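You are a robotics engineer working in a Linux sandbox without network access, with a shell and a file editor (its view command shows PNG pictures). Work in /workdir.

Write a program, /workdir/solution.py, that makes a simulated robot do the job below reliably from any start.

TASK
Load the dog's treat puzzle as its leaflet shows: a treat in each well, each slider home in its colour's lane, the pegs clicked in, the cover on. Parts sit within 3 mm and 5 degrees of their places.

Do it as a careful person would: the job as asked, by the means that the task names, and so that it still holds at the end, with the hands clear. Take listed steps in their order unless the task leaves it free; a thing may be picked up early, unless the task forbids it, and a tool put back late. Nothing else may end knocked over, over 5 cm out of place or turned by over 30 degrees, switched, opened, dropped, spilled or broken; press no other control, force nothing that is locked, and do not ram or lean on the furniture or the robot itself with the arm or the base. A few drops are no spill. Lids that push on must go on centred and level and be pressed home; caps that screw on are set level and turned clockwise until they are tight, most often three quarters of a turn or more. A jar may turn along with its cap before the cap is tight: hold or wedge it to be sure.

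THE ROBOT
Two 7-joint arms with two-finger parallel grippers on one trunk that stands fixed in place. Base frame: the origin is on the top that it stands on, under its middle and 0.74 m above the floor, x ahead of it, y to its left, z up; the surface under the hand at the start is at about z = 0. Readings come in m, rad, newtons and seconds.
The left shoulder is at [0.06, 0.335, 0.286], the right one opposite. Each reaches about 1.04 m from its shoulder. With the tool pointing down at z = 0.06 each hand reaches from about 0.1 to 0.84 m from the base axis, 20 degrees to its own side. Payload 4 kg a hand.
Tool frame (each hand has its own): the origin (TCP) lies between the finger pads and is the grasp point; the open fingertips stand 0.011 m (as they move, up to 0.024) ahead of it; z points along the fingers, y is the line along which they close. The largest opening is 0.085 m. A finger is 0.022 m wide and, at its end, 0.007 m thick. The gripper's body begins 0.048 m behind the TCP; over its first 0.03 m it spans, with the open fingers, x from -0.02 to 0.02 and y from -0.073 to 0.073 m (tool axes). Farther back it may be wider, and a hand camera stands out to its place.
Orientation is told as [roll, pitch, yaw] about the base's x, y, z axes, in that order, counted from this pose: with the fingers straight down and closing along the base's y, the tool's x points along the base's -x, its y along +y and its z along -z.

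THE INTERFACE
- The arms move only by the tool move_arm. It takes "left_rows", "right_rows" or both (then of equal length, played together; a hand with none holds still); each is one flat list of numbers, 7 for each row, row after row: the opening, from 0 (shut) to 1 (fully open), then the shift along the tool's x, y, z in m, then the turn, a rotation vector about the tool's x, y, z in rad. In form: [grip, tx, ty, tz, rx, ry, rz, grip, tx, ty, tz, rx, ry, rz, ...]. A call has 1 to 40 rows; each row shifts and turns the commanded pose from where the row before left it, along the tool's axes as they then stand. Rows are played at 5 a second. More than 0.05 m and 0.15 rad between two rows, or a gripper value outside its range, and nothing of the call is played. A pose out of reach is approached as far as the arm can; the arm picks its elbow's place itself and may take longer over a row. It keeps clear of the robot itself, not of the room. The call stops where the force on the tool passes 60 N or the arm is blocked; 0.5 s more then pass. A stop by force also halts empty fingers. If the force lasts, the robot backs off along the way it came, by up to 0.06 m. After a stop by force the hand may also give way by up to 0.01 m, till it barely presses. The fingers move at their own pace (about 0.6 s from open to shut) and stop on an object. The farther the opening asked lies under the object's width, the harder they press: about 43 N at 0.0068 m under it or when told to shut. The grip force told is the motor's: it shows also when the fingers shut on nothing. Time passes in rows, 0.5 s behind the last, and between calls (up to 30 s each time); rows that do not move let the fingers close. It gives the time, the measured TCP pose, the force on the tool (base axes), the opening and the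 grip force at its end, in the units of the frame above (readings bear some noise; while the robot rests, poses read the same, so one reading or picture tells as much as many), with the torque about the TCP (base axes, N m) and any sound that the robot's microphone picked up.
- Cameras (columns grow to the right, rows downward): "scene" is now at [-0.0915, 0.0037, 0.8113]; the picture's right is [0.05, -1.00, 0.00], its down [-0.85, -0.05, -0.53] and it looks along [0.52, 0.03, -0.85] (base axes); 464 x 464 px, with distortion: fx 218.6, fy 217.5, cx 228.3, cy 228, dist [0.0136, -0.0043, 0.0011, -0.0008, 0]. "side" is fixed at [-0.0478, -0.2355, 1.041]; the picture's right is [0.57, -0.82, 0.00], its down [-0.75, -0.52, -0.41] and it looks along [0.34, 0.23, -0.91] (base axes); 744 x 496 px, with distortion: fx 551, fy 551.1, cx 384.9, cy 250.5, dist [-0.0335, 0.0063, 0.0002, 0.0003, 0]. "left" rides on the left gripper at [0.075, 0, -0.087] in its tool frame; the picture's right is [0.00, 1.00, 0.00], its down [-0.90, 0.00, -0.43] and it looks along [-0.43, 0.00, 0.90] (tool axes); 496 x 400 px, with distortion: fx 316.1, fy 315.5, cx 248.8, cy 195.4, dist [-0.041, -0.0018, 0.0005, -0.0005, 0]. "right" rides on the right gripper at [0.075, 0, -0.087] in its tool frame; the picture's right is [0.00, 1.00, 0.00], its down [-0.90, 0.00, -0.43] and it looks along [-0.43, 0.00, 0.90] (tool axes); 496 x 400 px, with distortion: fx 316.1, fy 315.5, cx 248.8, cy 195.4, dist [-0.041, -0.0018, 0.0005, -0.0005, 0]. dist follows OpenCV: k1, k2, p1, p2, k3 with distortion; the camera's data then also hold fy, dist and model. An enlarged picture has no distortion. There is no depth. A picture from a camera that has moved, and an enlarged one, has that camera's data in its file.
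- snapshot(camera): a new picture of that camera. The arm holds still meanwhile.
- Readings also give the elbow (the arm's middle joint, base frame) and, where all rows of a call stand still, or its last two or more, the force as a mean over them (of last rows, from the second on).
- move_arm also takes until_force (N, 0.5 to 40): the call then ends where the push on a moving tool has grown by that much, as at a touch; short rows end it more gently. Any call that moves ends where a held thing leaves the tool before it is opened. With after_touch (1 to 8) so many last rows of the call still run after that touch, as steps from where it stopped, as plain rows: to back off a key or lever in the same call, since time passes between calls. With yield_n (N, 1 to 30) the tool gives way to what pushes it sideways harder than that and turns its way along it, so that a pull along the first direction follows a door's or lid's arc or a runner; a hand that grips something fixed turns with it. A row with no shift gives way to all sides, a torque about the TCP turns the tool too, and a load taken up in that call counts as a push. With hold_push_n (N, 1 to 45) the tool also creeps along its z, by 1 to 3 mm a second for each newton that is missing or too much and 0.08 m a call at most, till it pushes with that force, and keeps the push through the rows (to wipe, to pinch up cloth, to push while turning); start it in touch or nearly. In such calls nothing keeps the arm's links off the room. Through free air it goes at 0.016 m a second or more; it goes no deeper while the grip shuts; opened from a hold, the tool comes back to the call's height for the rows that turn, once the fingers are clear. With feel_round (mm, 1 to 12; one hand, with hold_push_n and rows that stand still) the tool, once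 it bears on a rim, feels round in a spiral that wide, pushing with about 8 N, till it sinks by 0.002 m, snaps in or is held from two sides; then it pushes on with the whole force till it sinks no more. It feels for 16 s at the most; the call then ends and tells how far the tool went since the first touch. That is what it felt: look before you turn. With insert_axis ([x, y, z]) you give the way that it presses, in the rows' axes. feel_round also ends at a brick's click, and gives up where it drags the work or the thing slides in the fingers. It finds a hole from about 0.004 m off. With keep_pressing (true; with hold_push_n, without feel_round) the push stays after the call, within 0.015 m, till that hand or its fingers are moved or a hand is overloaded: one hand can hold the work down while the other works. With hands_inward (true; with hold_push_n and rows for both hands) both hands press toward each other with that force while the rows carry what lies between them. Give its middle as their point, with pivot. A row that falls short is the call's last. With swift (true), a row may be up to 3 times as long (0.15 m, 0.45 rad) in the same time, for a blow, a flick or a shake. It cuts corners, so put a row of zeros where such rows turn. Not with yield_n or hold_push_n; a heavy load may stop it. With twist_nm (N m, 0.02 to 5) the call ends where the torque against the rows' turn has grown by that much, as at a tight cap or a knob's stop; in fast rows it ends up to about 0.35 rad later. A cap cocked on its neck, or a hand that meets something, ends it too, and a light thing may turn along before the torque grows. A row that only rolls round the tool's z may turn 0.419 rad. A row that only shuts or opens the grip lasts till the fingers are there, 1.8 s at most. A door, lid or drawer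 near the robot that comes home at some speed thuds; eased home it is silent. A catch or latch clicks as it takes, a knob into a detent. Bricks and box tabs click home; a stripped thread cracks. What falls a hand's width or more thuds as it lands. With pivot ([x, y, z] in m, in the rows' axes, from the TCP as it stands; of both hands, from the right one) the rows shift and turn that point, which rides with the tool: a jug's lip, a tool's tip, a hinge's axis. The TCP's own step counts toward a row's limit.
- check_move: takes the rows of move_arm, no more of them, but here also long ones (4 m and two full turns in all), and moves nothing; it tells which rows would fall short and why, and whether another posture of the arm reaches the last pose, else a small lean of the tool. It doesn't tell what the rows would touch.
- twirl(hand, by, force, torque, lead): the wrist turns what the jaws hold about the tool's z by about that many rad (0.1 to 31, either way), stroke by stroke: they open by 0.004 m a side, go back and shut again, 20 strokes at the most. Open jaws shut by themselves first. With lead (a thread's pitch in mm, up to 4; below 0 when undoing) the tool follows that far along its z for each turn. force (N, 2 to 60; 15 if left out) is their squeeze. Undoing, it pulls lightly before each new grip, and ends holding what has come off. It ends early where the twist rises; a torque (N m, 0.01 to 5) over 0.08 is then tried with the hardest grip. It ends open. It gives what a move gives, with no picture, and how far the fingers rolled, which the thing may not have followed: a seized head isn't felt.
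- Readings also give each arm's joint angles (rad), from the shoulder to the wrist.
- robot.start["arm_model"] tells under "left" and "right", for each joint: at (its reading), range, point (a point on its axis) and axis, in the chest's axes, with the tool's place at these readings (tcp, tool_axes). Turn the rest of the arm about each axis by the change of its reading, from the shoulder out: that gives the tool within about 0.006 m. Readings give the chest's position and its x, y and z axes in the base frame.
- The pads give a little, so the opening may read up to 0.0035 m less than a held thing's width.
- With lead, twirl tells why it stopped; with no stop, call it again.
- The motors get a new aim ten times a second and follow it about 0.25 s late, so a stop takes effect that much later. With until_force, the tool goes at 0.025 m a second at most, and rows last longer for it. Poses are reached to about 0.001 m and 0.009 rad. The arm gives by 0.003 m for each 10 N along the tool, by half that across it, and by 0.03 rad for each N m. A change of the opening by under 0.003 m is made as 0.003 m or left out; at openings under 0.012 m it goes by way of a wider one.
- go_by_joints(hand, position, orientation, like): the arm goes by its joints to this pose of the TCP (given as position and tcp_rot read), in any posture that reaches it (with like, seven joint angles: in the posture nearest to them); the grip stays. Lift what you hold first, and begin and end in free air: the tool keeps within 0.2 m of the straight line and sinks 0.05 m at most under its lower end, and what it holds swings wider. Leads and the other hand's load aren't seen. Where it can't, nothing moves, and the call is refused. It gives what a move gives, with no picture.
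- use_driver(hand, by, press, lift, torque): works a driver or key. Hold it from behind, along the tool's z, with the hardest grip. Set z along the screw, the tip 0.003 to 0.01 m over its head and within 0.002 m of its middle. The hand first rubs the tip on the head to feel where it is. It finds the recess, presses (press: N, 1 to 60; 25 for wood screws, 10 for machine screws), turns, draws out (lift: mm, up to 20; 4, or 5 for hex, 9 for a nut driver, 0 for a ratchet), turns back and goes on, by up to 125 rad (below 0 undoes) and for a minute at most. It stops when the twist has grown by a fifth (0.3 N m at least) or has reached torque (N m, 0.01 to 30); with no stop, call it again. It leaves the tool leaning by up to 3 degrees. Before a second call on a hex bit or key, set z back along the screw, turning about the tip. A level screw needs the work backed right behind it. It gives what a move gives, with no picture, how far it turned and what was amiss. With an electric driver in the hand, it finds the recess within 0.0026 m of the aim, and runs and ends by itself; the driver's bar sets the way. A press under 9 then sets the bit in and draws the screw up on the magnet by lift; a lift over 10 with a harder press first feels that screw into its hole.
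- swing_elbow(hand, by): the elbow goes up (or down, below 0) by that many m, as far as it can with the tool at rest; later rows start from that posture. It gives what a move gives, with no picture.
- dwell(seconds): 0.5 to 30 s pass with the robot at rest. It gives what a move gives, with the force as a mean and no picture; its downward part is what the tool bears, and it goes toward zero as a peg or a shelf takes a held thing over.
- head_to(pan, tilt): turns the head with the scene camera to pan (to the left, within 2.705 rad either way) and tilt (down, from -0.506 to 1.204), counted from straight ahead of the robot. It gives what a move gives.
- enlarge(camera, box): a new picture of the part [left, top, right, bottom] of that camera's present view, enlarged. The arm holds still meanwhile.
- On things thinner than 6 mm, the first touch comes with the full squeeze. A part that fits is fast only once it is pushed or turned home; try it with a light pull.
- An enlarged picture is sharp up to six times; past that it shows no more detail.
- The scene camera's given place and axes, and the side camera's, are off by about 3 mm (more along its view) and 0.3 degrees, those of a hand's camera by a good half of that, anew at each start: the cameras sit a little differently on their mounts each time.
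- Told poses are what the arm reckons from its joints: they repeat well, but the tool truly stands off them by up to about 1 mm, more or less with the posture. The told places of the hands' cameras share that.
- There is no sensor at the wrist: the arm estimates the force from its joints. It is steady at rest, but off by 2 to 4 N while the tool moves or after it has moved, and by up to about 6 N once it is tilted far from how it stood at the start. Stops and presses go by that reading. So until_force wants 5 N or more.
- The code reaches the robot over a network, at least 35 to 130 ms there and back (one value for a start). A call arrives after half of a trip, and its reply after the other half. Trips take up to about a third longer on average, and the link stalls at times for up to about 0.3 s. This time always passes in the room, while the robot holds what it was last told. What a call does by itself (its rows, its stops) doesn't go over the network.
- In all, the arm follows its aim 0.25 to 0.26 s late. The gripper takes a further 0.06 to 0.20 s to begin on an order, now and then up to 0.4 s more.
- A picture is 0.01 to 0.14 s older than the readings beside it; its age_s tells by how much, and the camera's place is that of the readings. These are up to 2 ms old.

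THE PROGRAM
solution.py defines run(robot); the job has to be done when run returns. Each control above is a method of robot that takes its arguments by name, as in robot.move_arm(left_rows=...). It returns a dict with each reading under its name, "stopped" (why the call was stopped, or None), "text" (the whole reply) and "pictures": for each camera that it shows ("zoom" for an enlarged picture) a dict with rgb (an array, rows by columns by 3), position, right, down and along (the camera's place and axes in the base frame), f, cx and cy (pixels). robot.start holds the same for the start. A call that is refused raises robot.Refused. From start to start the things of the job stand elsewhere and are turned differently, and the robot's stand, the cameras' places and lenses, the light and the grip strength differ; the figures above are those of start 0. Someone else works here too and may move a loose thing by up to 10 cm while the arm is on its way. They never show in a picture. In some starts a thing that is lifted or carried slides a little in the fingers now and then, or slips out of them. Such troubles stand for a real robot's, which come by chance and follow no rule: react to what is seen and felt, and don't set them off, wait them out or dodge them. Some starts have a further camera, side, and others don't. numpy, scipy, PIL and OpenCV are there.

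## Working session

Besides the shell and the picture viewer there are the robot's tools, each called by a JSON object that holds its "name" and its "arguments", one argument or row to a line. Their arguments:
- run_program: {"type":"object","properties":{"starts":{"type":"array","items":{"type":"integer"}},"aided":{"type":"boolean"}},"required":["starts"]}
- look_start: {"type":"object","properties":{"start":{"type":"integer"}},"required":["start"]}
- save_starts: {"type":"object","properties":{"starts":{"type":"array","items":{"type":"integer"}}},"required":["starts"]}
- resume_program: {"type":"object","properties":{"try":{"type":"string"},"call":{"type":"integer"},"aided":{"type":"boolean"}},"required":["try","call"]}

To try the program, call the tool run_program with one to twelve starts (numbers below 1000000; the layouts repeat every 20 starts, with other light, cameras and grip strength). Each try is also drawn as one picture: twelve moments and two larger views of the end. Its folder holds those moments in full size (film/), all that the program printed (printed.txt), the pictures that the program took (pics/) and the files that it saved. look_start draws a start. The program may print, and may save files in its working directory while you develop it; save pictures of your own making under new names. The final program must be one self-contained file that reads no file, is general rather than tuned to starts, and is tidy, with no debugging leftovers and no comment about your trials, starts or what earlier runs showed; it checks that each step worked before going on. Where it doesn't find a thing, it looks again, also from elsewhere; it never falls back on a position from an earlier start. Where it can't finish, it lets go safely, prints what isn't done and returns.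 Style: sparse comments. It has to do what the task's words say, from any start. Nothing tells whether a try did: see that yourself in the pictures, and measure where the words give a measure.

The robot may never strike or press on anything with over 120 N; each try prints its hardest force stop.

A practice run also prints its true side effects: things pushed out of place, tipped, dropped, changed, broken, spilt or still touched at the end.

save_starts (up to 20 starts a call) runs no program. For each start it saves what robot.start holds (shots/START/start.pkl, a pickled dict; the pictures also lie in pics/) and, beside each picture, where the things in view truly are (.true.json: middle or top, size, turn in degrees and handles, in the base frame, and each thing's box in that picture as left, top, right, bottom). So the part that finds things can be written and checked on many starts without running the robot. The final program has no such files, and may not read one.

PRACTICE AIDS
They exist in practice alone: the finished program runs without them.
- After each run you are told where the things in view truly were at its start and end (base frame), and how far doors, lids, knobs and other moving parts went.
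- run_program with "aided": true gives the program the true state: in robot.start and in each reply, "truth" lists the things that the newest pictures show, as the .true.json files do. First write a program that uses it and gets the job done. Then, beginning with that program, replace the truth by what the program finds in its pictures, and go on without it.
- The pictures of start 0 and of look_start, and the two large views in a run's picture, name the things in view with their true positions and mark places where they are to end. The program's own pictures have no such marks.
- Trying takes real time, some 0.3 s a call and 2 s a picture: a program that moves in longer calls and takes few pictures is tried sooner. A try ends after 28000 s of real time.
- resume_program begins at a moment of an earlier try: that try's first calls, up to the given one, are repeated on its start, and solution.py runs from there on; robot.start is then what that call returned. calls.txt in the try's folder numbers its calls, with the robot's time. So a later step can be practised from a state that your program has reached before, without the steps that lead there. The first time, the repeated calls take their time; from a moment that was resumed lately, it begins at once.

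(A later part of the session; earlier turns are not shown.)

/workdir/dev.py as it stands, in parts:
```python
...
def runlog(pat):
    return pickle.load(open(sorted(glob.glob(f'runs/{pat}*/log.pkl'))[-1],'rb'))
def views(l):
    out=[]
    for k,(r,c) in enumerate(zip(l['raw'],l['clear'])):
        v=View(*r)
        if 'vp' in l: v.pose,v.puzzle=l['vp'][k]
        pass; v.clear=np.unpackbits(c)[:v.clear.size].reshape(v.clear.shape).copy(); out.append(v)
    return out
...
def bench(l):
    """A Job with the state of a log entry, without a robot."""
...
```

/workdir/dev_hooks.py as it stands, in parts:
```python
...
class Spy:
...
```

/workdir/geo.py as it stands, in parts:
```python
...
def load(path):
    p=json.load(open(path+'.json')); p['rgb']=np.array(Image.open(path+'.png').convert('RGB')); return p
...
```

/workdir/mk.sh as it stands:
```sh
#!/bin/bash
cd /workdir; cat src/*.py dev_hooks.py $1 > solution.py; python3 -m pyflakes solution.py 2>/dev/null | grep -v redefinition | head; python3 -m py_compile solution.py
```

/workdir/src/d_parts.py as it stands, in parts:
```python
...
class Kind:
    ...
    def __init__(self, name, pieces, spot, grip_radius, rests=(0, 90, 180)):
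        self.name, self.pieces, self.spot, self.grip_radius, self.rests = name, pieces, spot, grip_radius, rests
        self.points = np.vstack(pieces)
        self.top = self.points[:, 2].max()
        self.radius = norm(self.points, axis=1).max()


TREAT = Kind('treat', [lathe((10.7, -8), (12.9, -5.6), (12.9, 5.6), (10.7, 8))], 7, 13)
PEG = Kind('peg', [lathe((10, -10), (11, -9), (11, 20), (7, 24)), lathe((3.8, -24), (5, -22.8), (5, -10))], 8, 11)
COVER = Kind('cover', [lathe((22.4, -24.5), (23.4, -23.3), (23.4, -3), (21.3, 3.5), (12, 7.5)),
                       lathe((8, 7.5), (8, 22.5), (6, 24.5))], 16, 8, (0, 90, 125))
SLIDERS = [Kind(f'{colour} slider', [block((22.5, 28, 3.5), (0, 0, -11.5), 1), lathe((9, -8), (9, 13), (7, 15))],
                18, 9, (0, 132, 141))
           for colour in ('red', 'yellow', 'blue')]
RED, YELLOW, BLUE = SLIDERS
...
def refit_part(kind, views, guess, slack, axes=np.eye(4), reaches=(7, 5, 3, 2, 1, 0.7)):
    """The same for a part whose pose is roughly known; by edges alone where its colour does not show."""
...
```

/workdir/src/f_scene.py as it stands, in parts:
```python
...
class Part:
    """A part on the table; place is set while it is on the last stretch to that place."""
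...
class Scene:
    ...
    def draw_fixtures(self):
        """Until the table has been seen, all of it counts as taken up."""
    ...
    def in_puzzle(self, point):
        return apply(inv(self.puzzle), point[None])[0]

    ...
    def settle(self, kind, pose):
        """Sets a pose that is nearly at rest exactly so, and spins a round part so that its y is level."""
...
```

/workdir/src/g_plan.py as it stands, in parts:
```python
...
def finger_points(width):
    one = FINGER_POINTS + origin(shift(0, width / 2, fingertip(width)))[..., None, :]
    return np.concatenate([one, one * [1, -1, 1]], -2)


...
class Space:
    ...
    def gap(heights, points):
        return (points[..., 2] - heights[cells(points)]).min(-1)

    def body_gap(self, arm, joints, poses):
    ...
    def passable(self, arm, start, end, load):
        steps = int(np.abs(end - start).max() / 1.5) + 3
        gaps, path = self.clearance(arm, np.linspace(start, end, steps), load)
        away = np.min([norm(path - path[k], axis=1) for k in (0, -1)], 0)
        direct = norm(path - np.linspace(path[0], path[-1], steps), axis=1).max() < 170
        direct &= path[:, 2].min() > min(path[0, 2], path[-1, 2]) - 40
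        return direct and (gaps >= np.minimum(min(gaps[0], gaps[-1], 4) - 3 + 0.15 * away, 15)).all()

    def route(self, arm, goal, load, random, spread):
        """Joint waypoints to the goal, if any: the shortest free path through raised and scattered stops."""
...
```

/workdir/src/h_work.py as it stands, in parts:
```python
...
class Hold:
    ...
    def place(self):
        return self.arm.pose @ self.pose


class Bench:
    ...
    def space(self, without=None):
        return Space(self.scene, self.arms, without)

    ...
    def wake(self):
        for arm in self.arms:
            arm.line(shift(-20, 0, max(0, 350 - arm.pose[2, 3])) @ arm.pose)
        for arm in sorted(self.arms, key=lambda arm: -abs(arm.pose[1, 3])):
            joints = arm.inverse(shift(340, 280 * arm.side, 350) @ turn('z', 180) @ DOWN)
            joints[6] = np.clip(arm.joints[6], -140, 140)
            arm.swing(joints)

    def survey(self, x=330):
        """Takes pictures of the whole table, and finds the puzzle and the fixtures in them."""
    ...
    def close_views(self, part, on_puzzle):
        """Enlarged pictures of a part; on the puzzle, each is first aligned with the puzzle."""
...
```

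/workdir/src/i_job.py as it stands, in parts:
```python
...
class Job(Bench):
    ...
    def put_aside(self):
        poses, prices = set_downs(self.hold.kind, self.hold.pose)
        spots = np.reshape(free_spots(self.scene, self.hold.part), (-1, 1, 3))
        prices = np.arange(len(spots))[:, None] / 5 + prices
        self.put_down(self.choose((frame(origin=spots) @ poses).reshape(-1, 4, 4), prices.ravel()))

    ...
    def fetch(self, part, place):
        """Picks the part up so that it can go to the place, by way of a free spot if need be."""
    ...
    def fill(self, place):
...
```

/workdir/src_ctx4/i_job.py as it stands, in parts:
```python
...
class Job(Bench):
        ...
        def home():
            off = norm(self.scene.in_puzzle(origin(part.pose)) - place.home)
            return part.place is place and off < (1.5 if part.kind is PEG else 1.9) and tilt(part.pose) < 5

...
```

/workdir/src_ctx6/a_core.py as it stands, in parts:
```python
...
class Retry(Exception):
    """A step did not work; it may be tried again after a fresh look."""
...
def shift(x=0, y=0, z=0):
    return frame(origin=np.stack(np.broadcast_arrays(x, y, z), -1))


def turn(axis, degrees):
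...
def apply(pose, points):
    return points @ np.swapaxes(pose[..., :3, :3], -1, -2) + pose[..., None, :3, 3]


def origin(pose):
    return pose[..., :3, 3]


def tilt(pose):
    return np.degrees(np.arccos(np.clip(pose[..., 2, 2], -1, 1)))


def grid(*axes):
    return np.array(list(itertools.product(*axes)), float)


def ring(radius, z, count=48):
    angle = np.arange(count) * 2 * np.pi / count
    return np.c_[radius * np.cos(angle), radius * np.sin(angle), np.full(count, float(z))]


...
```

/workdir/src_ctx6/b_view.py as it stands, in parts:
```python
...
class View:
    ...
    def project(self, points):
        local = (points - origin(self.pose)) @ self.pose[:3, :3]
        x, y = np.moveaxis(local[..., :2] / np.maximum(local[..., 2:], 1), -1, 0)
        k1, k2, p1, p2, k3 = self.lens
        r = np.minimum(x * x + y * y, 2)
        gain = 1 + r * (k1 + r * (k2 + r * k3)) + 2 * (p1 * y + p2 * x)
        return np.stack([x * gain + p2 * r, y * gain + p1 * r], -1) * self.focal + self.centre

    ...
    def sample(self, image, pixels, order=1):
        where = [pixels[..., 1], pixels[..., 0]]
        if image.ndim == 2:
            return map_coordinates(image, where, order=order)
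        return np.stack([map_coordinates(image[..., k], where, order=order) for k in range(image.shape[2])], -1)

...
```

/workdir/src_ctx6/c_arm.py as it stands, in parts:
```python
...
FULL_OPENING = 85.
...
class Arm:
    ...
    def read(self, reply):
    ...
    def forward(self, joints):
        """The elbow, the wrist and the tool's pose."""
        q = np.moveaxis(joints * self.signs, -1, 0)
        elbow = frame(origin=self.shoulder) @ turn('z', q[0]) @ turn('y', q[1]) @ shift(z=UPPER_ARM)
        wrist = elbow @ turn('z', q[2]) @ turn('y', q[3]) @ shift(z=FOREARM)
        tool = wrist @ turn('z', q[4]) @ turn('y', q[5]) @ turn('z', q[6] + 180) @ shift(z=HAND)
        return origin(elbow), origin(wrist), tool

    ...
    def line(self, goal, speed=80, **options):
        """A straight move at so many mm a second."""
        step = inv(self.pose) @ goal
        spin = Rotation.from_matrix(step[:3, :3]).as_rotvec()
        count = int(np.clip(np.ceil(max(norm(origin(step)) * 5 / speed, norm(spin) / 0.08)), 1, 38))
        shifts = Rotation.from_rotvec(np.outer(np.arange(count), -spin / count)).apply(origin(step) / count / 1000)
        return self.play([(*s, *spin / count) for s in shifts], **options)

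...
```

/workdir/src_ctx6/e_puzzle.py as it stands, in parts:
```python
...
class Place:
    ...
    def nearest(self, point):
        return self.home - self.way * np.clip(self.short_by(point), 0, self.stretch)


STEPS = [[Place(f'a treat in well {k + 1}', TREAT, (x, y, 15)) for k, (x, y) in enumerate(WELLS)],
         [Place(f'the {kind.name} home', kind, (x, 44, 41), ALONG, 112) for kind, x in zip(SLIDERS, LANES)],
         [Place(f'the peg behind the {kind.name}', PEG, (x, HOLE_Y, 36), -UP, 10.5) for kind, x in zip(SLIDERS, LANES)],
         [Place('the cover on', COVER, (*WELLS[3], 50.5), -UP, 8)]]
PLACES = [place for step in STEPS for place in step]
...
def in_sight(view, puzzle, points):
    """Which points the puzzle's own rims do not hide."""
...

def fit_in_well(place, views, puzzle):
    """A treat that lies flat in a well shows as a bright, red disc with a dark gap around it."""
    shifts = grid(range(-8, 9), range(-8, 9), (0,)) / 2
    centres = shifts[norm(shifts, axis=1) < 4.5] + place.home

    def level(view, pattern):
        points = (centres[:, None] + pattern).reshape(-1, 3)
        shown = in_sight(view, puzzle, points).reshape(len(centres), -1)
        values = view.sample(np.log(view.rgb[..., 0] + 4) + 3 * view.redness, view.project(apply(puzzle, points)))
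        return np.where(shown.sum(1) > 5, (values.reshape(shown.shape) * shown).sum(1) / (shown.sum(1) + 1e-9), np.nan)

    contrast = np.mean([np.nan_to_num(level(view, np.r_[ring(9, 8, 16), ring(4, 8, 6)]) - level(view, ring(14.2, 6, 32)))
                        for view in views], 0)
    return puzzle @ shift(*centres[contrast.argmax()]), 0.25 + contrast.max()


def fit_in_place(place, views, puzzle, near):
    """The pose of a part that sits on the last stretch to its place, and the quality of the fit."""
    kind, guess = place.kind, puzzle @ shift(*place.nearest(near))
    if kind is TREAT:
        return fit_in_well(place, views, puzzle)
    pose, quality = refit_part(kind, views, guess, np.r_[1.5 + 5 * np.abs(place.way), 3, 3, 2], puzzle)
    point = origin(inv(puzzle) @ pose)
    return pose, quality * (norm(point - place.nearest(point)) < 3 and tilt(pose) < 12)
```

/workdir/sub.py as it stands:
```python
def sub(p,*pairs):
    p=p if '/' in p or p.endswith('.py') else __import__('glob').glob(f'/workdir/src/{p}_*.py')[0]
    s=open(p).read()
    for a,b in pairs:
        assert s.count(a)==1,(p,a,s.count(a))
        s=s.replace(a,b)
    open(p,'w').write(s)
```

```bash
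cd /workdir; export OMP_NUM_THREADS=1; cp -r src src_ctx7a; cat > /tmp/p1.py <<'E'
from sub import sub
s=open('src/e_puzzle.py').read()
old=s[s.index('def fit_in_well'):s.index('def fit_in_place')]
new='''def fit_in_well(place, views, puzzle):
    """A treat that lies flat in a well shows as a bright, red disc with a dark gap around it. Its far edge is sharp."""
    shifts = grid(range(-11, 12), range(-11, 12), (0,)) / 2
    centres, contrast, edge = shifts[norm(shifts, axis=1) < 5.6] + place.home, 0, 0

    def levels(view, pattern):
        points = (centres[:, None] + pattern).reshape(-1, 3)
        values = view.sample(np.log(view.rgb[..., 0] + 4) + 3 * view.redness, view.project(apply(puzzle, points)))
        return np.ma.array(values, mask=~in_sight(view, puzzle, points)).reshape(len(centres), -1)

    for view in views:
        disc_level = levels(view, np.r_[ring(9, 8, 16), ring(4, 8, 6)]).mean(1)
        contrast += (disc_level - levels(view, ring(14.2, 6, 32)).mean(1)).filled(0) / len(views)
        eye = (origin(inv(puzzle) @ view.pose) - place.home) * [1, 1, 0]
        far = ring(1, 0) @ eye < 0.3 * norm(eye)
        steps = np.tanh(2 * (levels(view, ring(12.5, 6)[far]) - levels(view, ring(14, 6)[far])))
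        edge += steps.filled(0).sum(1) / (steps.count(1) + 4)
    return puzzle @ shift(*centres[edge.argmax()]), 0.25 + contrast[edge.argmax()]


'''
sub('e',(old,new))
E
PYTHONPATH=. python3 /tmp/p1.py; cat > t46.py <<'E'
from dev import *
D=pickle.load(open('/tmp/wells.pkl','rb'))
R=[]
for d in D:
    pose,q=fit_in_well(PLACES[d['k']],views(d),d['puzzle'])
    R.append((*d['true'],*(origin(inv(d['puzzle'])@pose)-PLACES[d['k']].home)[:2],q,*d['est']))
R=np.array(R); e=R[:,2:4]-R[:,:2]
print('slope',np.polyfit(R[:,:2].ravel(),R[:,2:4].ravel(),1),'sd',e.std(),'max',norm(e,axis=1).max(),'quality',np.sort(R[:,4])[:8],np.median(R[:,4]))
# how well a drag works
for i in range(len(D)-1):
    if D[i]['run']==D[i+1]['run'] and D[i]['k']==D[i+1]['k'] and norm(R[i,5:7])>1.5:
        cmd=-R[i,5:7]; mv=R[i+1,2:4]-R[i,2:4]; u=cmd/norm(cmd)
        print(f'{norm(cmd):.1f}:{mv@u:.1f}/{mv[0]*u[1]-mv[1]*u[0]:.1f}',end='  ')
print()
Q=[]
for f in sorted(glob.glob('runs/0[12]*/log.pkl')):
    if f<'runs/016': continue
    for l in pickle.load(open(f,'rb')):
        if l['line'].startswith('inplace a treat in well') and l['truth'] and 'vp' in l:
            k=int(l['line'].split()[5])-1; P=l['state']['puzzle']; home=apply(P,PLACES[k].home[None])[0]
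            ts=[t for t in l['truth'] if t['name']=='round dog treat' and norm(1000*np.array(t['centre'][:2])-home[:2])<20]
            if not ts or ts[0]['centre'][2]!=0.015:
                Q.append((round(fit_in_well(PLACES[k],views(l),P)[1],2),l['line'].split()[-1],ts and ts[0]['centre'][2]))
print(sorted(Q,key=lambda q:-q[0])[:25],len(Q))
E
python3 t46.py
```

```text
slope [ 0.93 -0.03] sd 0.5144557288238738 max 1.9570799227996547 quality [0.9  0.94 0.96 0.99 0.99 0.99 1.   1.05] 1.2345930605223683
2.5:1.7/0.7  3.5:2.5/0.1  2.9:2.2/-0.2  2.1:1.1/-0.4  3.0:1.6/-0.2  2.1:0.6/0.4  2.1:0.5/-0.1  3.2:2.1/0.2  2.5:0.4/-0.6  2.5:1.0/-0.2  2.5:1.8/0.1  2.5:2.0/-0.5  2.7:1.8/0.4  2.2:1.1/0.0  2.0:1.0/-0.0  2.5:2.4/-0.7  2.5:1.5/0.5  2.1:1.1/-0.2  2.7:1.3/-0.6  3.8:2.6/1.1  2.8:2.8/-0.0  2.5:0.7/0.1  2.5:2.1/0.3  3.4:3.1/-0.4  2.1:2.2/0.5  2.5:0.5/-0.1  2.5:1.0/-0.2  2.1:0.6/0.4  1.6:0.6/-0.3  1.6:1.6/0.0  3.8:3.1/0.9  3.0:0.5/-0.5  3.5:1.0/-0.0  2.8:0.7/0.0  3.6:2.5/0.2  2.5:0.5/-0.0  2.0:-0.5/0.0  3.0:2.1/0.2  1.8:0.7/-0.1  4.3:3.9/0.3  2.7:1.3/0.6  2.2:0.4/-0.2  1.6:1.1/0.2  3.8:2.2/0.1  3.6:2.2/-0.4  2.0:0.5/0.5  
[(np.float64(0.92), '0.99', 0.02), (np.float64(0.75), '0.93', 0.02), (np.float64(0.31), '0.29', []), (np.float64(0.31), '0.29', []), (np.float64(0.31), '0.26', []), (np.float64(0.3), '0.24', []), (np.float64(0.29), '0.27', []), (np.float64(0.28), '0.26', []), (np.float64(0.28), '0.25', []), (np.float64(0.28), '0.30', []), (np.float64(0.28), '0.27', []), (np.float64(0.28), '0.33', []), (np.float64(0.27), '0.25', []), (np.float64(0.27), '0.26', []), (np.float64(0.27), '0.32', []), (np.float64(0.27), '0.32', []), (np.float64(0.26), '0.26', []), (np.float64(0.26), '0.28', []), (np.float64(0.25), '0.23', []), (np.float64(0.24), '0.27', []), (np.float64(0.23), '0.27',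 []), (np.float64(0.23), '0.28', []), (np.float64(0.23), '0.29', []), (np.float64(0.22), '0.27', []), (np.float64(0.22), '0.31', [])] 31
```

```bash
cd /workdir; export OMP_NUM_THREADS=1; cat > /tmp/p2.py <<'E'
from sub import sub
sub('g',('''def park_pose(arm, scene):''','''@functools.cache
def load_points(kind):
    """Points all through a part, too close together for a knob to pass between them."""
    chords = np.vstack([np.linspace(piece[::3, None], piece[::3], 7).reshape(-1, 3) for piece in kind.pieces])
    return np.r_[kind.points[::3], chords[np.unique(np.rint(chords / 10), axis=0, return_index=True)[1]]]


def park_pose(arm, scene):'''))
sub('a',('import itertools\n','import functools\nimport itertools\n'))
sub('h',('self.hold.kind.points[::4]','load_points(self.hold.kind)'),
('''    def inspect(self, part):
        """Measures a part's pose from close by, and whether it is on the last stretch to a place. Gives the fit's quality."""
        scene, kind = self.scene, part.kind
        near, on_puzzle = scene.in_puzzle(origin(part.pose)), scene.on_puzzle(part)
        views = self.close_views(part, on_puzzle)
        part.place = None
        for place in PLACES:
''','''    def find_in_place(self, part, views):
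        """If the part is on the last stretch to a place, measures it there and gives the fit's quality."""
        scene, kind = self.scene, part.kind
        near, part.place = scene.in_puzzle(origin(part.pose)), None
        for place in PLACES:
'''),
('''                    raise Retry('the well is empty')
''','''                    raise Retry('the well is empty')
        return 0

    def inspect(self, part):
        """Measures a part's pose from close by, and gives the fit's quality."""
        scene, kind, on_puzzle = self.scene, part.kind, self.scene.on_puzzle(part)
        views = self.close_views(part, on_puzzle)
        quality = self.find_in_place(part, views)
        if quality:
            return quality
'''),
('''        part.pose = scene.settle(kind, pose)
        return quality
''','''        part.pose = scene.settle(kind, pose)
        return kind in SLIDERS and self.find_in_place(part, views) or quality
'''))
sub('e',('''PLACES = [place for step in STEPS for place in step]
''','''PLACES = [place for step in STEPS for place in step]
LOCKED_BY = dict(zip(STEPS[2], STEPS[1]))
'''))
sub('f',('''    def heights(self, without=None):''','''    def tick_off(self, part):
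        self.loose.remove(part)
        self.filled.append(part.place)

    def reopen(self, place):
        self.filled.remove(place)
        self.loose.append(Part(place.kind, self.puzzle @ shift(*place.home), place))
        return self.loose[-1]

    def heights(self, without=None):'''),
('''    def __init__(self, kind, pose):
        self.kind, self.pose, self.place = kind, pose, None''','''    def __init__(self, kind, pose, place=None):
        self.kind, self.pose, self.place = kind, pose, place'''))
sub('i',('''                return
        raise Retry(f'the {part.kind.name} does not go in')''','''                return
        arm.line(clear @ target, 40)
        self.put_aside()
        raise Retry(f'the {part.kind.name} does not go in')'''),
('''        if norm(off) > 1.5:
            step = -off @''','''        if norm(off) > 1.2:
            step = -(1 + DRAG_LAG / norm(off)) * off @'''),
('SETBACKS_IN_A_ROW = 8\n','SETBACKS_IN_A_ROW = 8\nDRAG_LAG = 0.8\n'),
('''            self.fetch(part, place)
''','''            if place in LOCKED_BY and not scene.on_puzzle(part):
                self.confirm(LOCKED_BY[place])
            self.fetch(part, place)
'''),
('''        scene.loose.remove(part)
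        scene.filled.append(place)
        self.setbacks = 0
''','''        scene.tick_off(part)

    def confirm(self, place):
        """Looks at a filled place again, and brings its part back if that has left home."""
        part = self.scene.reopen(place)
        if self.sits(part, place, 2.5):
            self.scene.tick_off(part)
        else:
            self.fill(place)

    def sits(self, part, place, within):
        part.pose = self.scene.puzzle @ shift(*place.home)
        self.inspect(part)
        off = norm(self.scene.in_puzzle(origin(part.pose)) - place.home)
        return part.place is place and off < within and tilt(part.pose) < 5
'''),
('{TREAT: (1.9, 1.9, 3), PEG','{TREAT: (1.9, 1.9, 2.3, 2.6), PEG'),
('''            part.pose = self.scene.puzzle @ shift(*place.home)
            self.inspect(part)
            off = norm(self.scene.in_puzzle(origin(part.pose)) - place.home)
            if part.place is place and flat and off < within and tilt(part.pose) < 5:
''','''            if self.sits(part, place, within) and flat:
'''),
('''            self.wake()
        while''','''            self.wake()
        furthest = 0
        while'''),
('''                for place in PLACES:
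                    if place not in self.scene.filled:
                        self.fill(place)
''','''                for count, place in enumerate(PLACES, 1):
                    if place not in self.scene.filled:
                        self.fill(place)
                    if count > furthest:
                        furthest, self.setbacks = count, 0
'''))
E
PYTHONPATH=. python3 /tmp/p2.py; diff -r src_ctx7a src | grep -c '^[<>]'; python3 --version; cat > t47.py <<'E'
from dev import *
from scipy.spatial import cKDTree
for k in (TREAT,PEG,COVER,YELLOW):
    t=time.time(); P=load_points(k)
    dense=np.vstack([np.linspace(p[:,None],p,15).reshape(-1,3) for p in k.pieces])
    print(k.name,len(P),'largest hole',cKDTree(P).query(dense[::7])[0].max().round(1),'lowest',P[:,2].min(),round(time.time()-t,2))
# the carry of start 109
l=[l for l in runlog('020_start81') if l['tag']=='plan'][0]; J=bench(l); S=J.scene
S.puzzle=shift(314,51)@turn('z',-171); S.loose=[]; S.filled=PLACES[:5]; S.wall=644.; S.boards=[];S.stands=[]; S.leaflets=[shift(490,315),shift(520,-200)]; S.draw_fixtures()
arm=J.right; a=np.degrees([-0.08, 0.421, 0.028, 2.316, -0.649, 0.543, -0.96]); b=np.degrees([0.789, 0.595, 0.0, 1.894, -0.771, 0.515, -1.541])
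arm.joints=a; arm.width=18
for spin in (0,180):
    hold=inv(arm.forward(b)[2])@shift(336,115,78)@turn('z',9+spin); sp=J.space()
    print(spin,'old',sp.passable(arm,a,b,apply(hold,YELLOW.points[::4])),'new',sp.passable(arm,a,b,apply(hold,load_points(YELLOW))))
t=time.time(); r=sp.route(arm,b,apply(hold,load_points(YELLOW)),J.random,1); print([origin(arm.forward(q)[2]).round() for q in r],time.time()-t)
E
python3 t47.py
```

```text
104
Python 3.13.15
treat 91 largest hole 9.7 lowest -8.0 0.05
peg 149 largest hole 9.7 lowest -24.0 0.07
cover 233 largest hole 12.4 lowest -24.5 0.11
yellow slider 113 largest hole 10.0 lowest -15.0 0.02
0 old False new False
180 old False new False
[array([ 440., -102.,  129.]), array([339., 102., 104.])] 0.008409976959228516
```

```bash
cd /workdir; export OMP_NUM_THREADS=1; cat >> t47.py <<'E'
steps=int(np.abs(b-a).max()/1.5)+3; Q=np.linspace(a,b,steps); poses=arm.forward(Q)[2]
print('body',sp.body_gap(arm,Q,poses).round().astype(int))
print('fingers',sp.gap(sp.roomy,apply(poses,finger_points(18))).round().astype(int))
for spin in (0,180):
    hold=inv(arm.forward(b)[2])@shift(336,115,78)@turn('z',9+spin)
    print(spin,'old',sp.gap(sp.roomy,apply(poses,apply(hold,YELLOW.points[::4]))).round().astype(int))
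    print(spin,'new',sp.gap(sp.roomy,apply(poses,apply(hold,load_points(YELLOW)))).round().astype(int))
path=origin(poses); away=np.min([norm(path-path[k],axis=1) for k in (0,-1)],0); print('need',np.minimum(1+0.15*away,15).round().astype(int))
print(YELLOW.points[:24:4])
E
python3 t47.py | tail -15
```

```text
180 old False new False
[array([ 440., -102.,  129.]), array([339., 102., 104.])] 0.008974552154541016
body [124 125 125 125 125 125 126 126 126 126 127 127 127 128 128 128 129 129 129 130 130 130 131 108 108 109 110  93  94  95  80  81  81  97  99  99]
fingers [59 59 59 59 60 60 60 60 61 61 61 61 62 62 63 63 64 64 64 65 66 66 67 35 30 31 22 25 22 34 35 36 37 38 39 42]
0 old [46 47 47 47 47 47 47 48 48 48 48 49 49 49 50 50 50 51 51 52 52 53 41 21 21 17 18 18 19  3 21 22 23 23 24 25]
0 new [40 41 41 41 41 41 41 42 42 42 42 43 43 44 44 45 45 46 46 47 48 11 11 12 -4 -3 -1  0  2 19 20 21 23 24 25 25]
180 old [39 40 40 40 40 40 41 41 41 42 42 43 43 44 44 45 45 46 46 47 48 11 11 12 -5 -4 20 21 17 18 19 20 22 23 24 25]
180 new [40 41 41 41 41 41 42 42 42 43 43 44 44 45 45 46 46 47 47 48 49 11 12 13 -4 -3  0  2  5 19 20 21 22 23 24 25]
need [ 1  2  4  5  6  8  9 11 12 13 15 15 15 15 15 15 15 15 15 15 15 15 15 15 15 15 15 15 15 13 11  9  7  5  3  1]
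[[-22.5 -27.  -14. ]
 [ 22.5 -27.  -14. ]
 [-21.5 -28.  -14. ]
 [ 21.5 -28.  -14. ]
 [-21.5 -27.  -15. ]
 [ 21.5 -27.  -15. ]]
```

```bash
cd /workdir; export OMP_NUM_THREADS=1; cat > dev_x4.py <<'E'
SETBACKS_IN_A_ROW=8
_wake=Job.wake
def _prefilled(self):
    _wake(self); self.survey(); self.scene.filled=PLACES[:6]
Job.wake=_prefilled
E
./mk.sh dev_x4.py; sed -n '/^    def fill/,/^    def back_off/p' src/i_job.py
```

```text
    def fill(self, place):
        scene = self.scene
        parts = [part for part in scene.loose if part.kind is place.kind and part.place in (place, None)]
        if not parts:
            raise Retry(f'no {place.kind.name} is found')
        part = next((part for part in parts if part.place), None)
        if part is None:
            parts = list(filter(scene.on_puzzle, parts)) or parts
            part = min(parts, key=lambda part: min((grasp.cost for grasp in self.grasps(part)), default=np.inf))
            if place in LOCKED_BY and not scene.on_puzzle(part):
                self.confirm(LOCKED_BY[place])
            self.fetch(part, place)
            self.put_in(place)
            self.inspect(part)
        if not self.seat(part, place):
            raise Retry(f'the {place.kind.name} does not sit right')
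        scene.tick_off(part)

    def confirm(self, place):
        """Looks at a filled place again, and brings its part back if that has left home."""
        part = self.scene.reopen(place)
        if self.sits(part, place, 2.5):
            self.scene.tick_off(part)
        else:
            self.fill(place)

    def sits(self, part, place, within):
        part.pose = self.scene.puzzle @ shift(*place.home)
        self.inspect(part)
        off = norm(self.scene.in_puzzle(origin(part.pose)) - place.home)
        return part.place is place and off < within and tilt(part.pose) < 5

    def seat(self, part, place):
        """Brings a part home over its last stretch, and tells whether it is seen or heard to be there."""
        flat = True
        for within in {TREAT: (1.9, 1.9, 2.3, 2.6), PEG: (1.5, 1.5, 1.5)}.get(part.kind, (1.9, 1.9, 2.5)):
            if part.place is not place:
                return False
            if part.kind is TREAT:
                flat = self.centre(part)
            elif part.kind in SLIDERS:
                self.slide_home(part)
            elif self.press_home(part):
                return True
            if self.sits(part, place, within) and flat:
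                return True
        return False

    def back_off(self):
```

{"name": "resume_program", "arguments": {
  "try": "023_start109",
  "call": 374,
  "aided": true
}}

```text
start 109: the program crashed; ended at 682 s after 0 calls; force stops 0; side effects: none; picture: runs/026_start109/film.png
truly, at the start (base frame, m): treat puzzle middle [0.314, 0.052, 0.019], turned -171.0 degrees; round dog treat middle [0.436, 0.426, 0.018], turned -94.0 degrees; round dog treat middle [0.331, 0.36, 0.018], turned -174.0 degrees; round dog treat middle [0.334, 0.434, 0.018], turned -61.0 degrees; round dog treat middle [0.402, 0.211, 0.013], turned -85.0 degrees; red slider middle [0.247, -0.227, 0.025], turned -42.0 degrees; yellow slider middle [0.255, -0.34, 0.022], turned -13.0 degrees; blue slider middle [0.443, -0.239, 0.024], turned -98.0 degrees; round cover middle [0.464, -0.159, 0.031], turned -111.0 degrees; locking peg middle [0.325, 0.272, 0.021], turned 8.0 degrees; locking peg middle [0.268, 0.27, 0.021], turned 92.0 degrees; treat puzzle leaflet middle [0.581, 0.315, 0.133], turned -90.0 degrees; treat board middle [0.336, 0.339, 0.012], turned -96.0 degrees; oil lamp leaflet middle [0.619, -0.2, 0.133], turned -90.0 degrees; slider board middle [0.319, -0.227, 0.005], turned -98.0 degrees
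truly, at the end (base frame, m): treat puzzle middle [0.314, 0.051, 0.019], turned -171.0 degrees; round dog treat middle [0.413, 0.023, 0.015], turned 172.0 degrees; round dog treat middle [0.227, -0.008, 0.015], turned 59.0 degrees; round dog treat middle [0.292, 0.003, 0.015], turned 145.0 degrees; round dog treat middle [0.353, 0.014, 0.015], turned -154.0 degrees; red slider middle [0.41, 0.044, 0.041], turned 9.0 degrees; yellow slider middle [0.352, 0.013, 0.041], turned 9.0 degrees; blue slider middle [0.444, -0.239, 0.024], turned -98.0 degrees; round cover middle [0.464, -0.159, 0.031], turned -111.0 degrees; locking peg middle [0.325, 0.274, 0.021], turned 89.0 degrees; locking peg middle [0.271, 0.27, 0.021], turned 6.0 degrees; locking peg middle [0.118, 0.42, 0.011], turned 169.0 degrees; slider board middle [0.319, -0.227, 0.005], turned -98.0 degrees; oil lamp leaflet middle [0.619, -0.2, 0.133], turned -90.0 degrees; treat board middle [0.336, 0.339, 0.012], turned -96.0 degrees; treat puzzle leaflet middle [0.581, 0.315, 0.133], turned -90.0 degrees
Traceback (most recent call last):
  File "solution.py", line 1770, in run
    try: _run(Spy(robot))
         ~~~~^^^^^^^^^^^^
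  File "solution.py", line 1729, in run
    job = Job(robot)
  File "solution.py", line 1766, in _jinit
    def _jinit(self,robot): _Job_init(self,robot); BENCH.append(self)
                            ~~~~~~~~~^^^^^^^^^^^^
  File "solution.py", line 1218, in __init__
    self.arms = self.left, self.right = Arm(robot, 'left'), Arm(robot, 'right')
                                        ~~~^^^^^^^^^^^^^^^
  File "solution.py", line 171, in __init__
    self.camera = View(robot.start['pictures'][name])
                       ~~~~~~~~~~~~~~~~~~~~~~~^^^^^^
KeyError: 'left'

During handling of the above exception, another exception occurred:

Traceback (most recent call last):
  File "solution.py", line 1771, in run
    except Exception: note('CRASH',traceback.format_exc()); print(traceback.format_exc())
                      ~~~~^^^^^^^^^^^^^^^^^^^^^^^^^^^^^^^^
  File "solution.py", line 1753, in note
    LOG.append(dict(tag=tag,line=line,call=CALLS[0],raw=[v.raw for v in views],clear=[np.packbits(v.clear) for v in views],vp=[(v.pose,v.puzzle) for v in views],kind=kind and kind.name,pose=pose,state=state(),truth=TRUTH[0] if views else None))
                                                                                                                                                                                                         ~~~~~^^
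  File "solution.py", line 1745, in state
    sc=BENCH[0].scene; h=BENCH[0].hold
       ~~~~~^^^
IndexError: list index out of range
```

```bash
cd /workdir; export OMP_NUM_THREADS=1; cat > dev_resume.py <<'E'

_spy_init=Spy.__init__
def _resumed(self,robot):
    _spy_init(self,robot)
    self.start=dict(robot.dwell(seconds=0.5))
    self.start['pictures']={n:robot.snapshot(camera=n)['pictures'][n] for n in ('left','right')}
Spy.__init__=_resumed
_arm_init=Arm.__init__
def _ainit(self,robot,name):
    _arm_init(self,robot,name); self.opening=min(self.width,FULL_OPENING) if self.width<84 else FULL_OPENING
Arm.__init__=_ainit
E
./mk.sh "dev_resume.py dev_x4.py"
```

```text
(no output)
```

{"name": "resume_program", "arguments": {
  "try": "023_start109",
  "call": 374,
  "aided": true
}}

```text
start 109: the program ran to its end; ended at 1633 s after 493 calls; force stops 0; side effects: none; picture: runs/027_start109/film.png
truly, at the start (base frame, m): treat puzzle middle [0.314, 0.052, 0.019], turned -171.0 degrees; round dog treat middle [0.436, 0.426, 0.018], turned -94.0 degrees; round dog treat middle [0.331, 0.36, 0.018], turned -174.0 degrees; round dog treat middle [0.334, 0.434, 0.018], turned -61.0 degrees; round dog treat middle [0.402, 0.211, 0.013], turned -85.0 degrees; red slider middle [0.247, -0.227, 0.025], turned -42.0 degrees; yellow slider middle [0.255, -0.34, 0.022], turned -13.0 degrees; blue slider middle [0.443, -0.239, 0.024], turned -98.0 degrees; round cover middle [0.464, -0.159, 0.031], turned -111.0 degrees; locking peg middle [0.325, 0.272, 0.021], turned 8.0 degrees; locking peg middle [0.268, 0.27, 0.021], turned 92.0 degrees; treat puzzle leaflet middle [0.581, 0.315, 0.133], turned -90.0 degrees; treat board middle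 [0.336, 0.339, 0.012], turned -96.0 degrees; oil lamp leaflet middle [0.619, -0.2, 0.133], turned -90.0 degrees; slider board middle [0.319, -0.227, 0.005], turned -98.0 degrees
truly, at the end (base frame, m): treat puzzle middle [0.315, 0.051, 0.019], turned -171.0 degrees; round dog treat middle [0.227, -0.008, 0.015], turned 59.0 degrees; round dog treat middle [0.292, 0.003, 0.015], turned 145.0 degrees; red slider middle [0.414, 0.023, 0.041], turned 9.0 degrees; yellow slider middle [0.352, 0.013, 0.041], turned 9.0 degrees; blue slider middle [0.291, 0.003, 0.041], turned 10.0 degrees; round cover middle [0.226, -0.007, 0.051], turned -104.0 degrees; locking peg middle [0.345, 0.056, 0.036], turned 6.0 degrees; locking peg middle [0.406, 0.066, 0.036], turned 166.0 degrees; locking peg middle [0.284, 0.046, 0.036], turned 97.0 degrees; treat board middle [0.336, 0.339, 0.012], turned -96.0 degrees; slider board middle [0.319, -0.227, 0.005], turned -98.0 degrees; treat puzzle leaflet middle [0.581, 0.315, 0.133], turned -90.0 degrees
Setback: the hand met something at the red slider
Setback: the peg is not seen well
The puzzle is loaded.
```

```bash
cd /workdir; grep -v "^[0-9]* [0-9]* \(puzzle\|hold\|calibrate\)" runs/027_start109/notes.txt | sed 's/; the commanded pose.*got//' | cut -c1-170
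```

```text
34 768 survey [314.82  51.11   0.  ]
45 798 survey [315.51  53.54   0.  ]
52 821 inspect blue slider [ 443.51 -239.79   24.56] 20.21 0.85
58 834 inspect cover [ 464.62 -160.12   31.26] 20.30 0.83
65 857 inspect peg [271.75 272.04  21.29] 89.78 0.86
71 869 inspect peg [325.6  276.09  21.35] 90.02 0.93
77 885 inspect peg [118.1  420.82  11.62] 89.98 0.91
77 885 plan the blue slider home 1.73 2.20 False
82 908 pregrasp right 8.22 [-0.53  0.27  0.42] 1.09
85 912 gripped 18.00 0 [ 0.3 -0.1 -0.3] [-0.55 -0.87  0.07]
96 925 down False [0.42 1.1  0.39] [ 0.   0.2 -0.4] 0 0
105 939 inplace the blue slider home [  -0.26 -104.23    0.01] 0.24 1.14
110 952 slid None [-0.49 -0.9  -0.42] [-0.31 -0.66  0.2 ]
120 968 inplace the blue slider home [-0.17  0.34  0.45] 0.72 1.17
126 975 inplace the red slider home [ 1.94 -0.9   2.29] 9.10 0.71
130 981 EVENT move_arm stopped in row 7 (right hand): the force on the tool changed by as much as was asked 
130 981 SETBACK the hand met something at the red slider 
144 1005 survey [315.82  53.85   0.  ]
151 1025 inspect cover [ 464.37 -160.43   31.04] 19.77 0.84
158 1049 inspect peg [271.81 272.09  21.58] 89.91 0.90
164 1059 inspect peg [325.55 276.22  21.34] 90.11 0.88
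170 1076 inspect peg [118.05 420.84  11.89] 89.81 0.90
180 1094 inplace the red slider home [ -0.17 -21.11   0.09] 0.45 1.14
185 1103 slid None [-0.13 -0.52  0.18] [ 1.41 -1.86 -0.4 ]
194 1117 inplace the red slider home [-0.33  1.09 -0.1 ] 0.67 1.15
200 1123 inplace the red slider home [-0.19  0.61  1.04] 0.45 1.32
200 1123 plan the peg behind the red slider 0.16 inf True
203 1130 pregrasp right 0.00 [-0.04 -2.31  0.31] 0.98
206 1134 gripped 21.10 0 [0.1 0.2 1.2] [ 0.29 -0.15  0.31]
223 1168 inspect peg [322.1  189.65  11.56] 89.87 0.44
223 1168 SETBACK the peg is not seen well 
236 1198 survey [315.85  53.78   0.  ]
244 1221 inspect cover [ 464.3  -160.24   30.97] 19.98 0.84
251 1247 inspect peg [328.08 199.73  11.24] 89.99 0.84
257 1262 inspect peg [271.77 271.84  21.24] 90.09 0.93
263 1276 inspect peg [118.26 420.75  11.38] 90.00 0.90
271 1297 inplace the red slider home [-0.4   0.63  0.37] 0.66 1.14
271 1297 plan the peg behind the red slider 0.40 1.87 False
275 1306 pregrasp right 48.00 [-0.17 -2.45  0.21] 1.00
278 1310 gripped 22.00 0 [ 0.3 -1.2 -0.5] [-0.51  0.19 -0.42]
281 1312 refused right [ 53.29  46.93  -3.38 111.5   59.19 -31.51 -23.38] [ 58.69  30.88   0.   109.25  80.36  12.99   8.89] it found no way there; nothing moved
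293 1326 down False [ 0.02 -0.46  2.53] [ 1.7 -1.7  5.8] 0 0
303 1344 inplace the peg behind the red slider [0.53 0.04 9.12] 1.35 0.98
308 1352 EVENT move_arm stopped in row 8 (left hand): the force on the tool changed by as much as was asked 
308 1352 touch True [ 0.98 -0.36  5.12] [ 0.1 -0.8 -0.5] 
309 1355 EVENT move_arm None heard: snap
309 1355 pressed 15 None [0.28 0.24 0.42] [ 0.1  1.8 14.9] heard: snap
319 1370 inplace the yellow slider home [-0.08  0.19  0.44] 0.51 1.46
319 1370 plan the peg behind the yellow slider 0.00 2.87 False
322 1380 pregrasp right 42.00 [-0.38 -3.03  0.04] 1.00
325 1384 gripped 21.60 0 [ 0.2 -0.9  0.6] [0.36 0.37 0.46]
337 1400 down False [0.31 0.   2.42] [3.3 1.4 3.7] 0 0
347 1421 inplace the peg behind the yellow slider [-0.04 -0.02  9.34] 0.39 0.98
352 1429 EVENT move_arm stopped in row 8 (left hand): the force on the tool changed by as much as was asked 
352 1429 touch True [0.93 0.01 5.52] [0.8 0.9 1.2] 
353 1431 pressed 15 None [ 0.43 -0.39  3.92] [-0.1  2.1 16.7] 
355 1434 EVENT move_arm stopped in row 3 (left hand): the force on the tool changed by as much as was asked 
355 1434 touch True [-1.07  0.31  3.92] [ 0.3 -0.4  1.7] 
356 1436 EVENT move_arm None heard: snap
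356 1436 pressed 22 None [-1.67  0.11  0.22] [-3.   2.3 22.2] heard: snap
366 1453 inplace the blue slider home [-0.11  0.36  0.21] 0.38 1.17
366 1453 plan the peg behind the blue slider 4.23 inf True
371 1469 pregrasp left 25.89 [-0.19 -0.03  0.04] 0.90
374 1473 gripped 21.60 0 [-0.4  0.2  0.9] [ 0.61 -0.08  0.5 ]
389 1497 inspect peg [250.07 178.98  11.68] 90.39 0.89
389 1497 plan the peg behind the blue slider 0.00 2.33 False
393 1509 pregrasp left 54.00 [0.   0.31 0.01] 0.94
396 1513 gripped 22.00 0 [-1.4  1.4  1. ] [-0.32  0.24 -0.16]
412 1535 EVENT move_arm stopped in row 12 (left hand): the force on the tool changed by as much as was asked 
412 1535 down True [-0.02 -0.43  7.49] [ 0.1 -0.7 -0.9] 0 0
416 1540 EVENT move_arm stopped in row 11 (left hand): the force on the tool changed by as much as was asked 
416 1540 down True [-0.03 -0.14  8.09] [-0.3 -1.1 -0.7] 0 0
422 1545 EVENT move_arm stopped in row 11 (left hand): the force on the tool changed by as much as was asked 
422 1545 down True [-0.02 -0.23  8.7 ] [-0.2 -1.3  1.2] 1 0
429 1552 down False [ 0.32 -0.01  1.48] [1.2 1.2 2.4] -1 0
438 1561 inplace the peg behind the blue slider [0.17 0.44 6.79] 1.56 0.98
443 1569 EVENT move_arm stopped in row 7 (left hand): the force on the tool changed by as much as was asked 
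443 1569 touch True [ 0.52 -0.14  4.62] [ 0.2 -0.5  0.2] 
444 1571 EVENT move_arm None heard: snap
444 1571 pressed 15 None [-0.28  0.46  0.22] [-1.2  0.4 14.9] heard: snap
446 1574 plan the cover on 0.70 1.00 False
450 1583 pregrasp right 19.98 [ 0.24 -0.4  -0.36] 0.94
453 1587 gripped 16.10 0 [-0.4  1.8  0.3] [-0.22  0.51  0.22]
464 1598 down False [-0.57 -0.34 -0.33] [-0.3  0.4  0.7] 0 0
473 1608 inplace the cover on [ 0.31 -0.33  0.01] 0.63 1.11
478 1615 touch False [ 0.43 -0.29  0.22] [ 0.1 -1.1  5. ] 
479 1618 pressed 15 None [ 0.33 -0.29  0.22] [ 0.4 -1.9 14.4] 
488 1626 inplace the cover on [ 0.44 -0.42  0.21] 0.41 1.12
```

```bash
cd /workdir; export OMP_NUM_THREADS=1; cat > /tmp/p3.py <<'E'
from sub import sub
sub('e',('''    kind, guess = place.kind, puzzle @ shift(*place.nearest(near))
    if kind is TREAT:
        return fit_in_well(place, views, puzzle)
    pose, quality = refit_part(kind, views, guess, np.r_[1.5 + 5 * np.abs(place.way), 3, 3, 2], puzzle)
''','''    if place.kind is TREAT:
        return fit_in_well(place, views, puzzle)
    slack, steps = np.r_[1.5 + 5 * np.abs(place.way), 3, 3, 2], range(-32, 33, 8) if place.kind in SLIDERS else [0]
    guesses = np.unique([place.nearest(near + step * place.way) for step in steps], axis=0)
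    pose, quality = max((refit_part(place.kind, views, puzzle @ shift(*guess), slack, puzzle) for guess in guesses),
                        key=lambda fit: fit[1])
'''))
E
PYTHONPATH=. python3 /tmp/p3.py; cat > t48.py <<'E'
from dev import *
out=[]
for f in sorted(glob.glob('runs/02[017]*/log.pkl')):
    for l in pickle.load(open(f,'rb')):
        if l['line'].startswith('inplace') and 'slider home' in l['line']:
            place=next(p for p in PLACES if p.name in l['line']); P=l['state']['puzzle']
            near=next(apply(inv(P),origin(p)[None])[0] for n,p,_ in l['state']['loose'] if n==place.kind.name) if any(n==place.kind.name for n,_,_ in l['state']['loose']) else origin(inv(P)@l['pose'])
            t=time.time(); pose,q=fit_in_place(place,views(l),P,near)
            d=norm(origin(pose-l['pose'])); out.append((q,d,time.time()-t))
            if d>0.6 or q<0.95: print(f.split('/')[1],l['line'],'->',origin(inv(P)@pose)-place.home,round(tilt(pose),1),round(q,2))
print(len(out),np.percentile(out,[0,50,100],axis=0))
E
python3 t48.py
```

```text
020_start92 inplace the red slider home [0.43 0.43 0.46] 0.21 1.25 -> [-1.34 -7.2  -5.38] 6.0 0.0
020_start94 inplace the yellow slider home [   0.34 -100.48    6.01] 16.33 0.00 -> [   0.33 -100.48    6.  ] 16.3 0.0
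020_start94 inplace the yellow slider home [   0.28 -100.56    5.67] 16.16 0.00 -> [   0.28 -100.56    5.67] 16.2 0.0
021_start97 inplace the yellow slider home [   0.23 -103.67    1.01] 1.58 1.13 -> [   0.36 -103.81    0.06] 0.3 1.19
027_start109 inplace the red slider home [ 1.94 -0.9   2.29] 9.10 0.71 -> [ -0.09 -21.01   0.2 ] 0.5 1.11
83 [[ 0.    0.    0.26]
 [ 1.16  0.    0.37]
 [ 1.94 20.33  0.77]]
```

```bash
cd /workdir; export OMP_NUM_THREADS=1; cat > t49.py <<'E'
from dev import *
out=[]
for f in sorted(glob.glob('runs/0[12]*/log.pkl')):
    if f<'runs/018': continue
    for l in pickle.load(open(f,'rb')):
        if l['line'].startswith('inplace') and 'slider home' in l['line'] and float(l['line'].split()[-1])>0.8:
            place=next(p for p in PLACES if p.name in l['line']); P=l['state']['puzzle']; near=origin(inv(P)@l['pose']); vs=views(l)
            F=[]
            for g in np.unique([place.nearest(near+s*place.way) for s in range(-32,33,8)],axis=0):
                pose,q=refit_part(place.kind,vs,P@shift(*g),np.r_[1.5+5*np.abs(place.way),3,3,2],P); pt=origin(inv(P)@pose)
                F.append((q,norm(pt-near),norm(pt-place.nearest(pt)),tilt(pose)))
            out.append((f.split('/')[1],np.array(F)))
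pickle.dump(out,open('/tmp/sl.pkl','wb'))
for name,score in (('raw',lambda F:F[:,0]*((F[:,2]<3)&(F[:,3]<12))),('penal',lambda F:(F[:,0]-0.04*F[:,3]-0.1*F[:,2])*((F[:,2]<3)&(F[:,3]<12)))):
    m=[(round(score(F)[F[:,1]<1.5].max()-score(F)[F[:,1]>=1.5].max(initial=0),2),r) for r,F in out]
    print(name,len(m),sorted(m)[:8])
good=np.array([F[F[:,1]<1.5][F[F[:,1]<1.5][:,0].argmax()] for r,F in out]); print(np.percentile(good,[0,5,50,95,100],axis=0))
print([F for r,F in out if r=='020_start92' and (F[F[:,1]>1.5,0]>1.2).any()])
E
python3 t49.py
```

```text
raw 182 [(np.float64(0.04), '018_start53'), (np.float64(0.22), '021_start88'), (np.float64(0.29), '019_start60'), (np.float64(0.37), '018_start55'), (np.float64(0.38), '018_start52'), (np.float64(0.39), '019_start61'), (np.float64(0.41), '019_start64'), (np.float64(0.44), '018_start59')]
penal 182 [(np.float64(0.17), '018_start53'), (np.float64(0.34), '019_start60'), (np.float64(0.41), '018_start52'), (np.float64(0.53), '018_start55'), (np.float64(0.53), '018_start58'), (np.float64(0.54), '020_start94'), (np.float64(0.54), '021_start88'), (np.float64(0.55), '019_start62')]
[[0.9  0.   0.06 0.02]
 [0.98 0.   0.13 0.12]
 [1.17 0.   0.68 0.43]
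 [1.78 0.18 1.15 1.86]
 [1.94 1.01 2.02 3.83]]
[]
```

```bash
cd /workdir; export OMP_NUM_THREADS=1; cat > /tmp/p4.py <<'E'
s=open('src/e_puzzle.py').read()
s=s[:s.index('def fit_in_place')]+'''def fit_in_place(place, views, puzzle, near):
    """The pose of a part that sits on the last stretch to its place, and the quality of the fit."""
    if place.kind is TREAT:
        return fit_in_well(place, views, puzzle)
    slack, slides, fits = np.r_[1.5 + 5 * np.abs(place.way), 3, 3, 2], place.kind in SLIDERS, []
    for guess in np.unique([place.nearest(near + slides * step * place.way) for step in range(-32, 33, 8)], axis=0):
        pose, quality = refit_part(place.kind, views, puzzle @ shift(*guess), slack, puzzle)
        point = origin(inv(puzzle) @ pose)
        aside = norm(point - place.nearest(point))
        fits.append((pose, (quality - slides * (0.04 * tilt(pose) + 0.1 * aside)) * (aside < 3 and tilt(pose) < 12)))
    return max(fits, key=lambda fit: fit[1])
'''
open('src/e_puzzle.py','w').write(s)
E
python3 /tmp/p4.py; sed -i 's/q<0.95/q<0.85/' t48.py; python3 t48.py; python3 - <<'E'
import pickle,numpy as np
out=pickle.load(open('/tmp/sl.pkl','rb'))
print('true fits, penalised:',np.sort([(F[:,0]-0.04*F[:,3]-0.1*F[:,2])[F[:,1]<1.5].max() for r,F in out])[:8].round(2))
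E
grep -n "quality" src/h_work.py | sed -n 1,30p
```

```text
020_start94 inplace the yellow slider home [   0.34 -100.48    6.01] 16.33 0.00 -> [ -0.77 -88.63  -0.4 ] 7.4 0.14
020_start94 inplace the yellow slider home [   0.28 -100.56    5.67] 16.16 0.00 -> [  2.85 -97.91  -0.22] 4.1 0.15
021_start97 inplace the yellow slider home [   0.23 -103.67    1.01] 1.58 1.13 -> [   0.36 -103.81    0.06] 0.3 1.14
027_start109 inplace the red slider home [ 1.94 -0.9   2.29] 9.10 0.71 -> [ -0.09 -21.01   0.2 ] 0.5 1.06
83 [[ 0.14  0.    0.3 ]
 [ 1.1   0.    0.43]
 [ 1.81 20.33  0.93]]
true fits, penalised: [0.72 0.77 0.84 0.84 0.86 0.86 0.88 0.88]
108:        pose, mount, quality = fit_puzzle(views, find_puzzle(views), (6, 6, 0.1, 0, 0, 3), np.array([2, 2, 3, .2, .2, .2]))
109:        note('calibrate', arm.name, origin(pose), origin(mount), quality)
110:        if quality < 0.5:
125:        pose, _, quality = max(fits, key=lambda fit: fit[2])
126:        note('puzzle', origin(inv(self.scene.puzzle) @ pose), quality, views=[view], pose=pose)
127:        if quality < 0.4:
173:        """If the part is on the last stretch to a place, measures it there and gives the fit's quality."""
178:                pose, quality = fit_in_place(place, views, scene.puzzle, near)
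179:                note('inplace', place.name, scene.in_puzzle(origin(pose)) - place.home, tilt(pose), quality, views=views, kind=kind, pose=pose)
180:                if quality > 0.55:
182:                    return quality
188:        """Measures a part's pose from close by, and gives the fit's quality."""
191:        quality = self.find_in_place(part, views)
192:        if quality:
193:            return quality
194:        pose, quality = find_pose(kind, views, origin(part.pose), scene.doubt)
195:        note('inspect', kind.name, origin(pose), tilt(pose), quality, views=views, kind=kind, pose=pose)
196:        if quality < (0.62 if on_puzzle else 0.5):
199:        return kind in SLIDERS and self.find_in_place(part, views) or quality
210:                        quality = self.inspect(part)
211:                        if quality < 0.68:
212:                            doubtful.append((quality, part))
```

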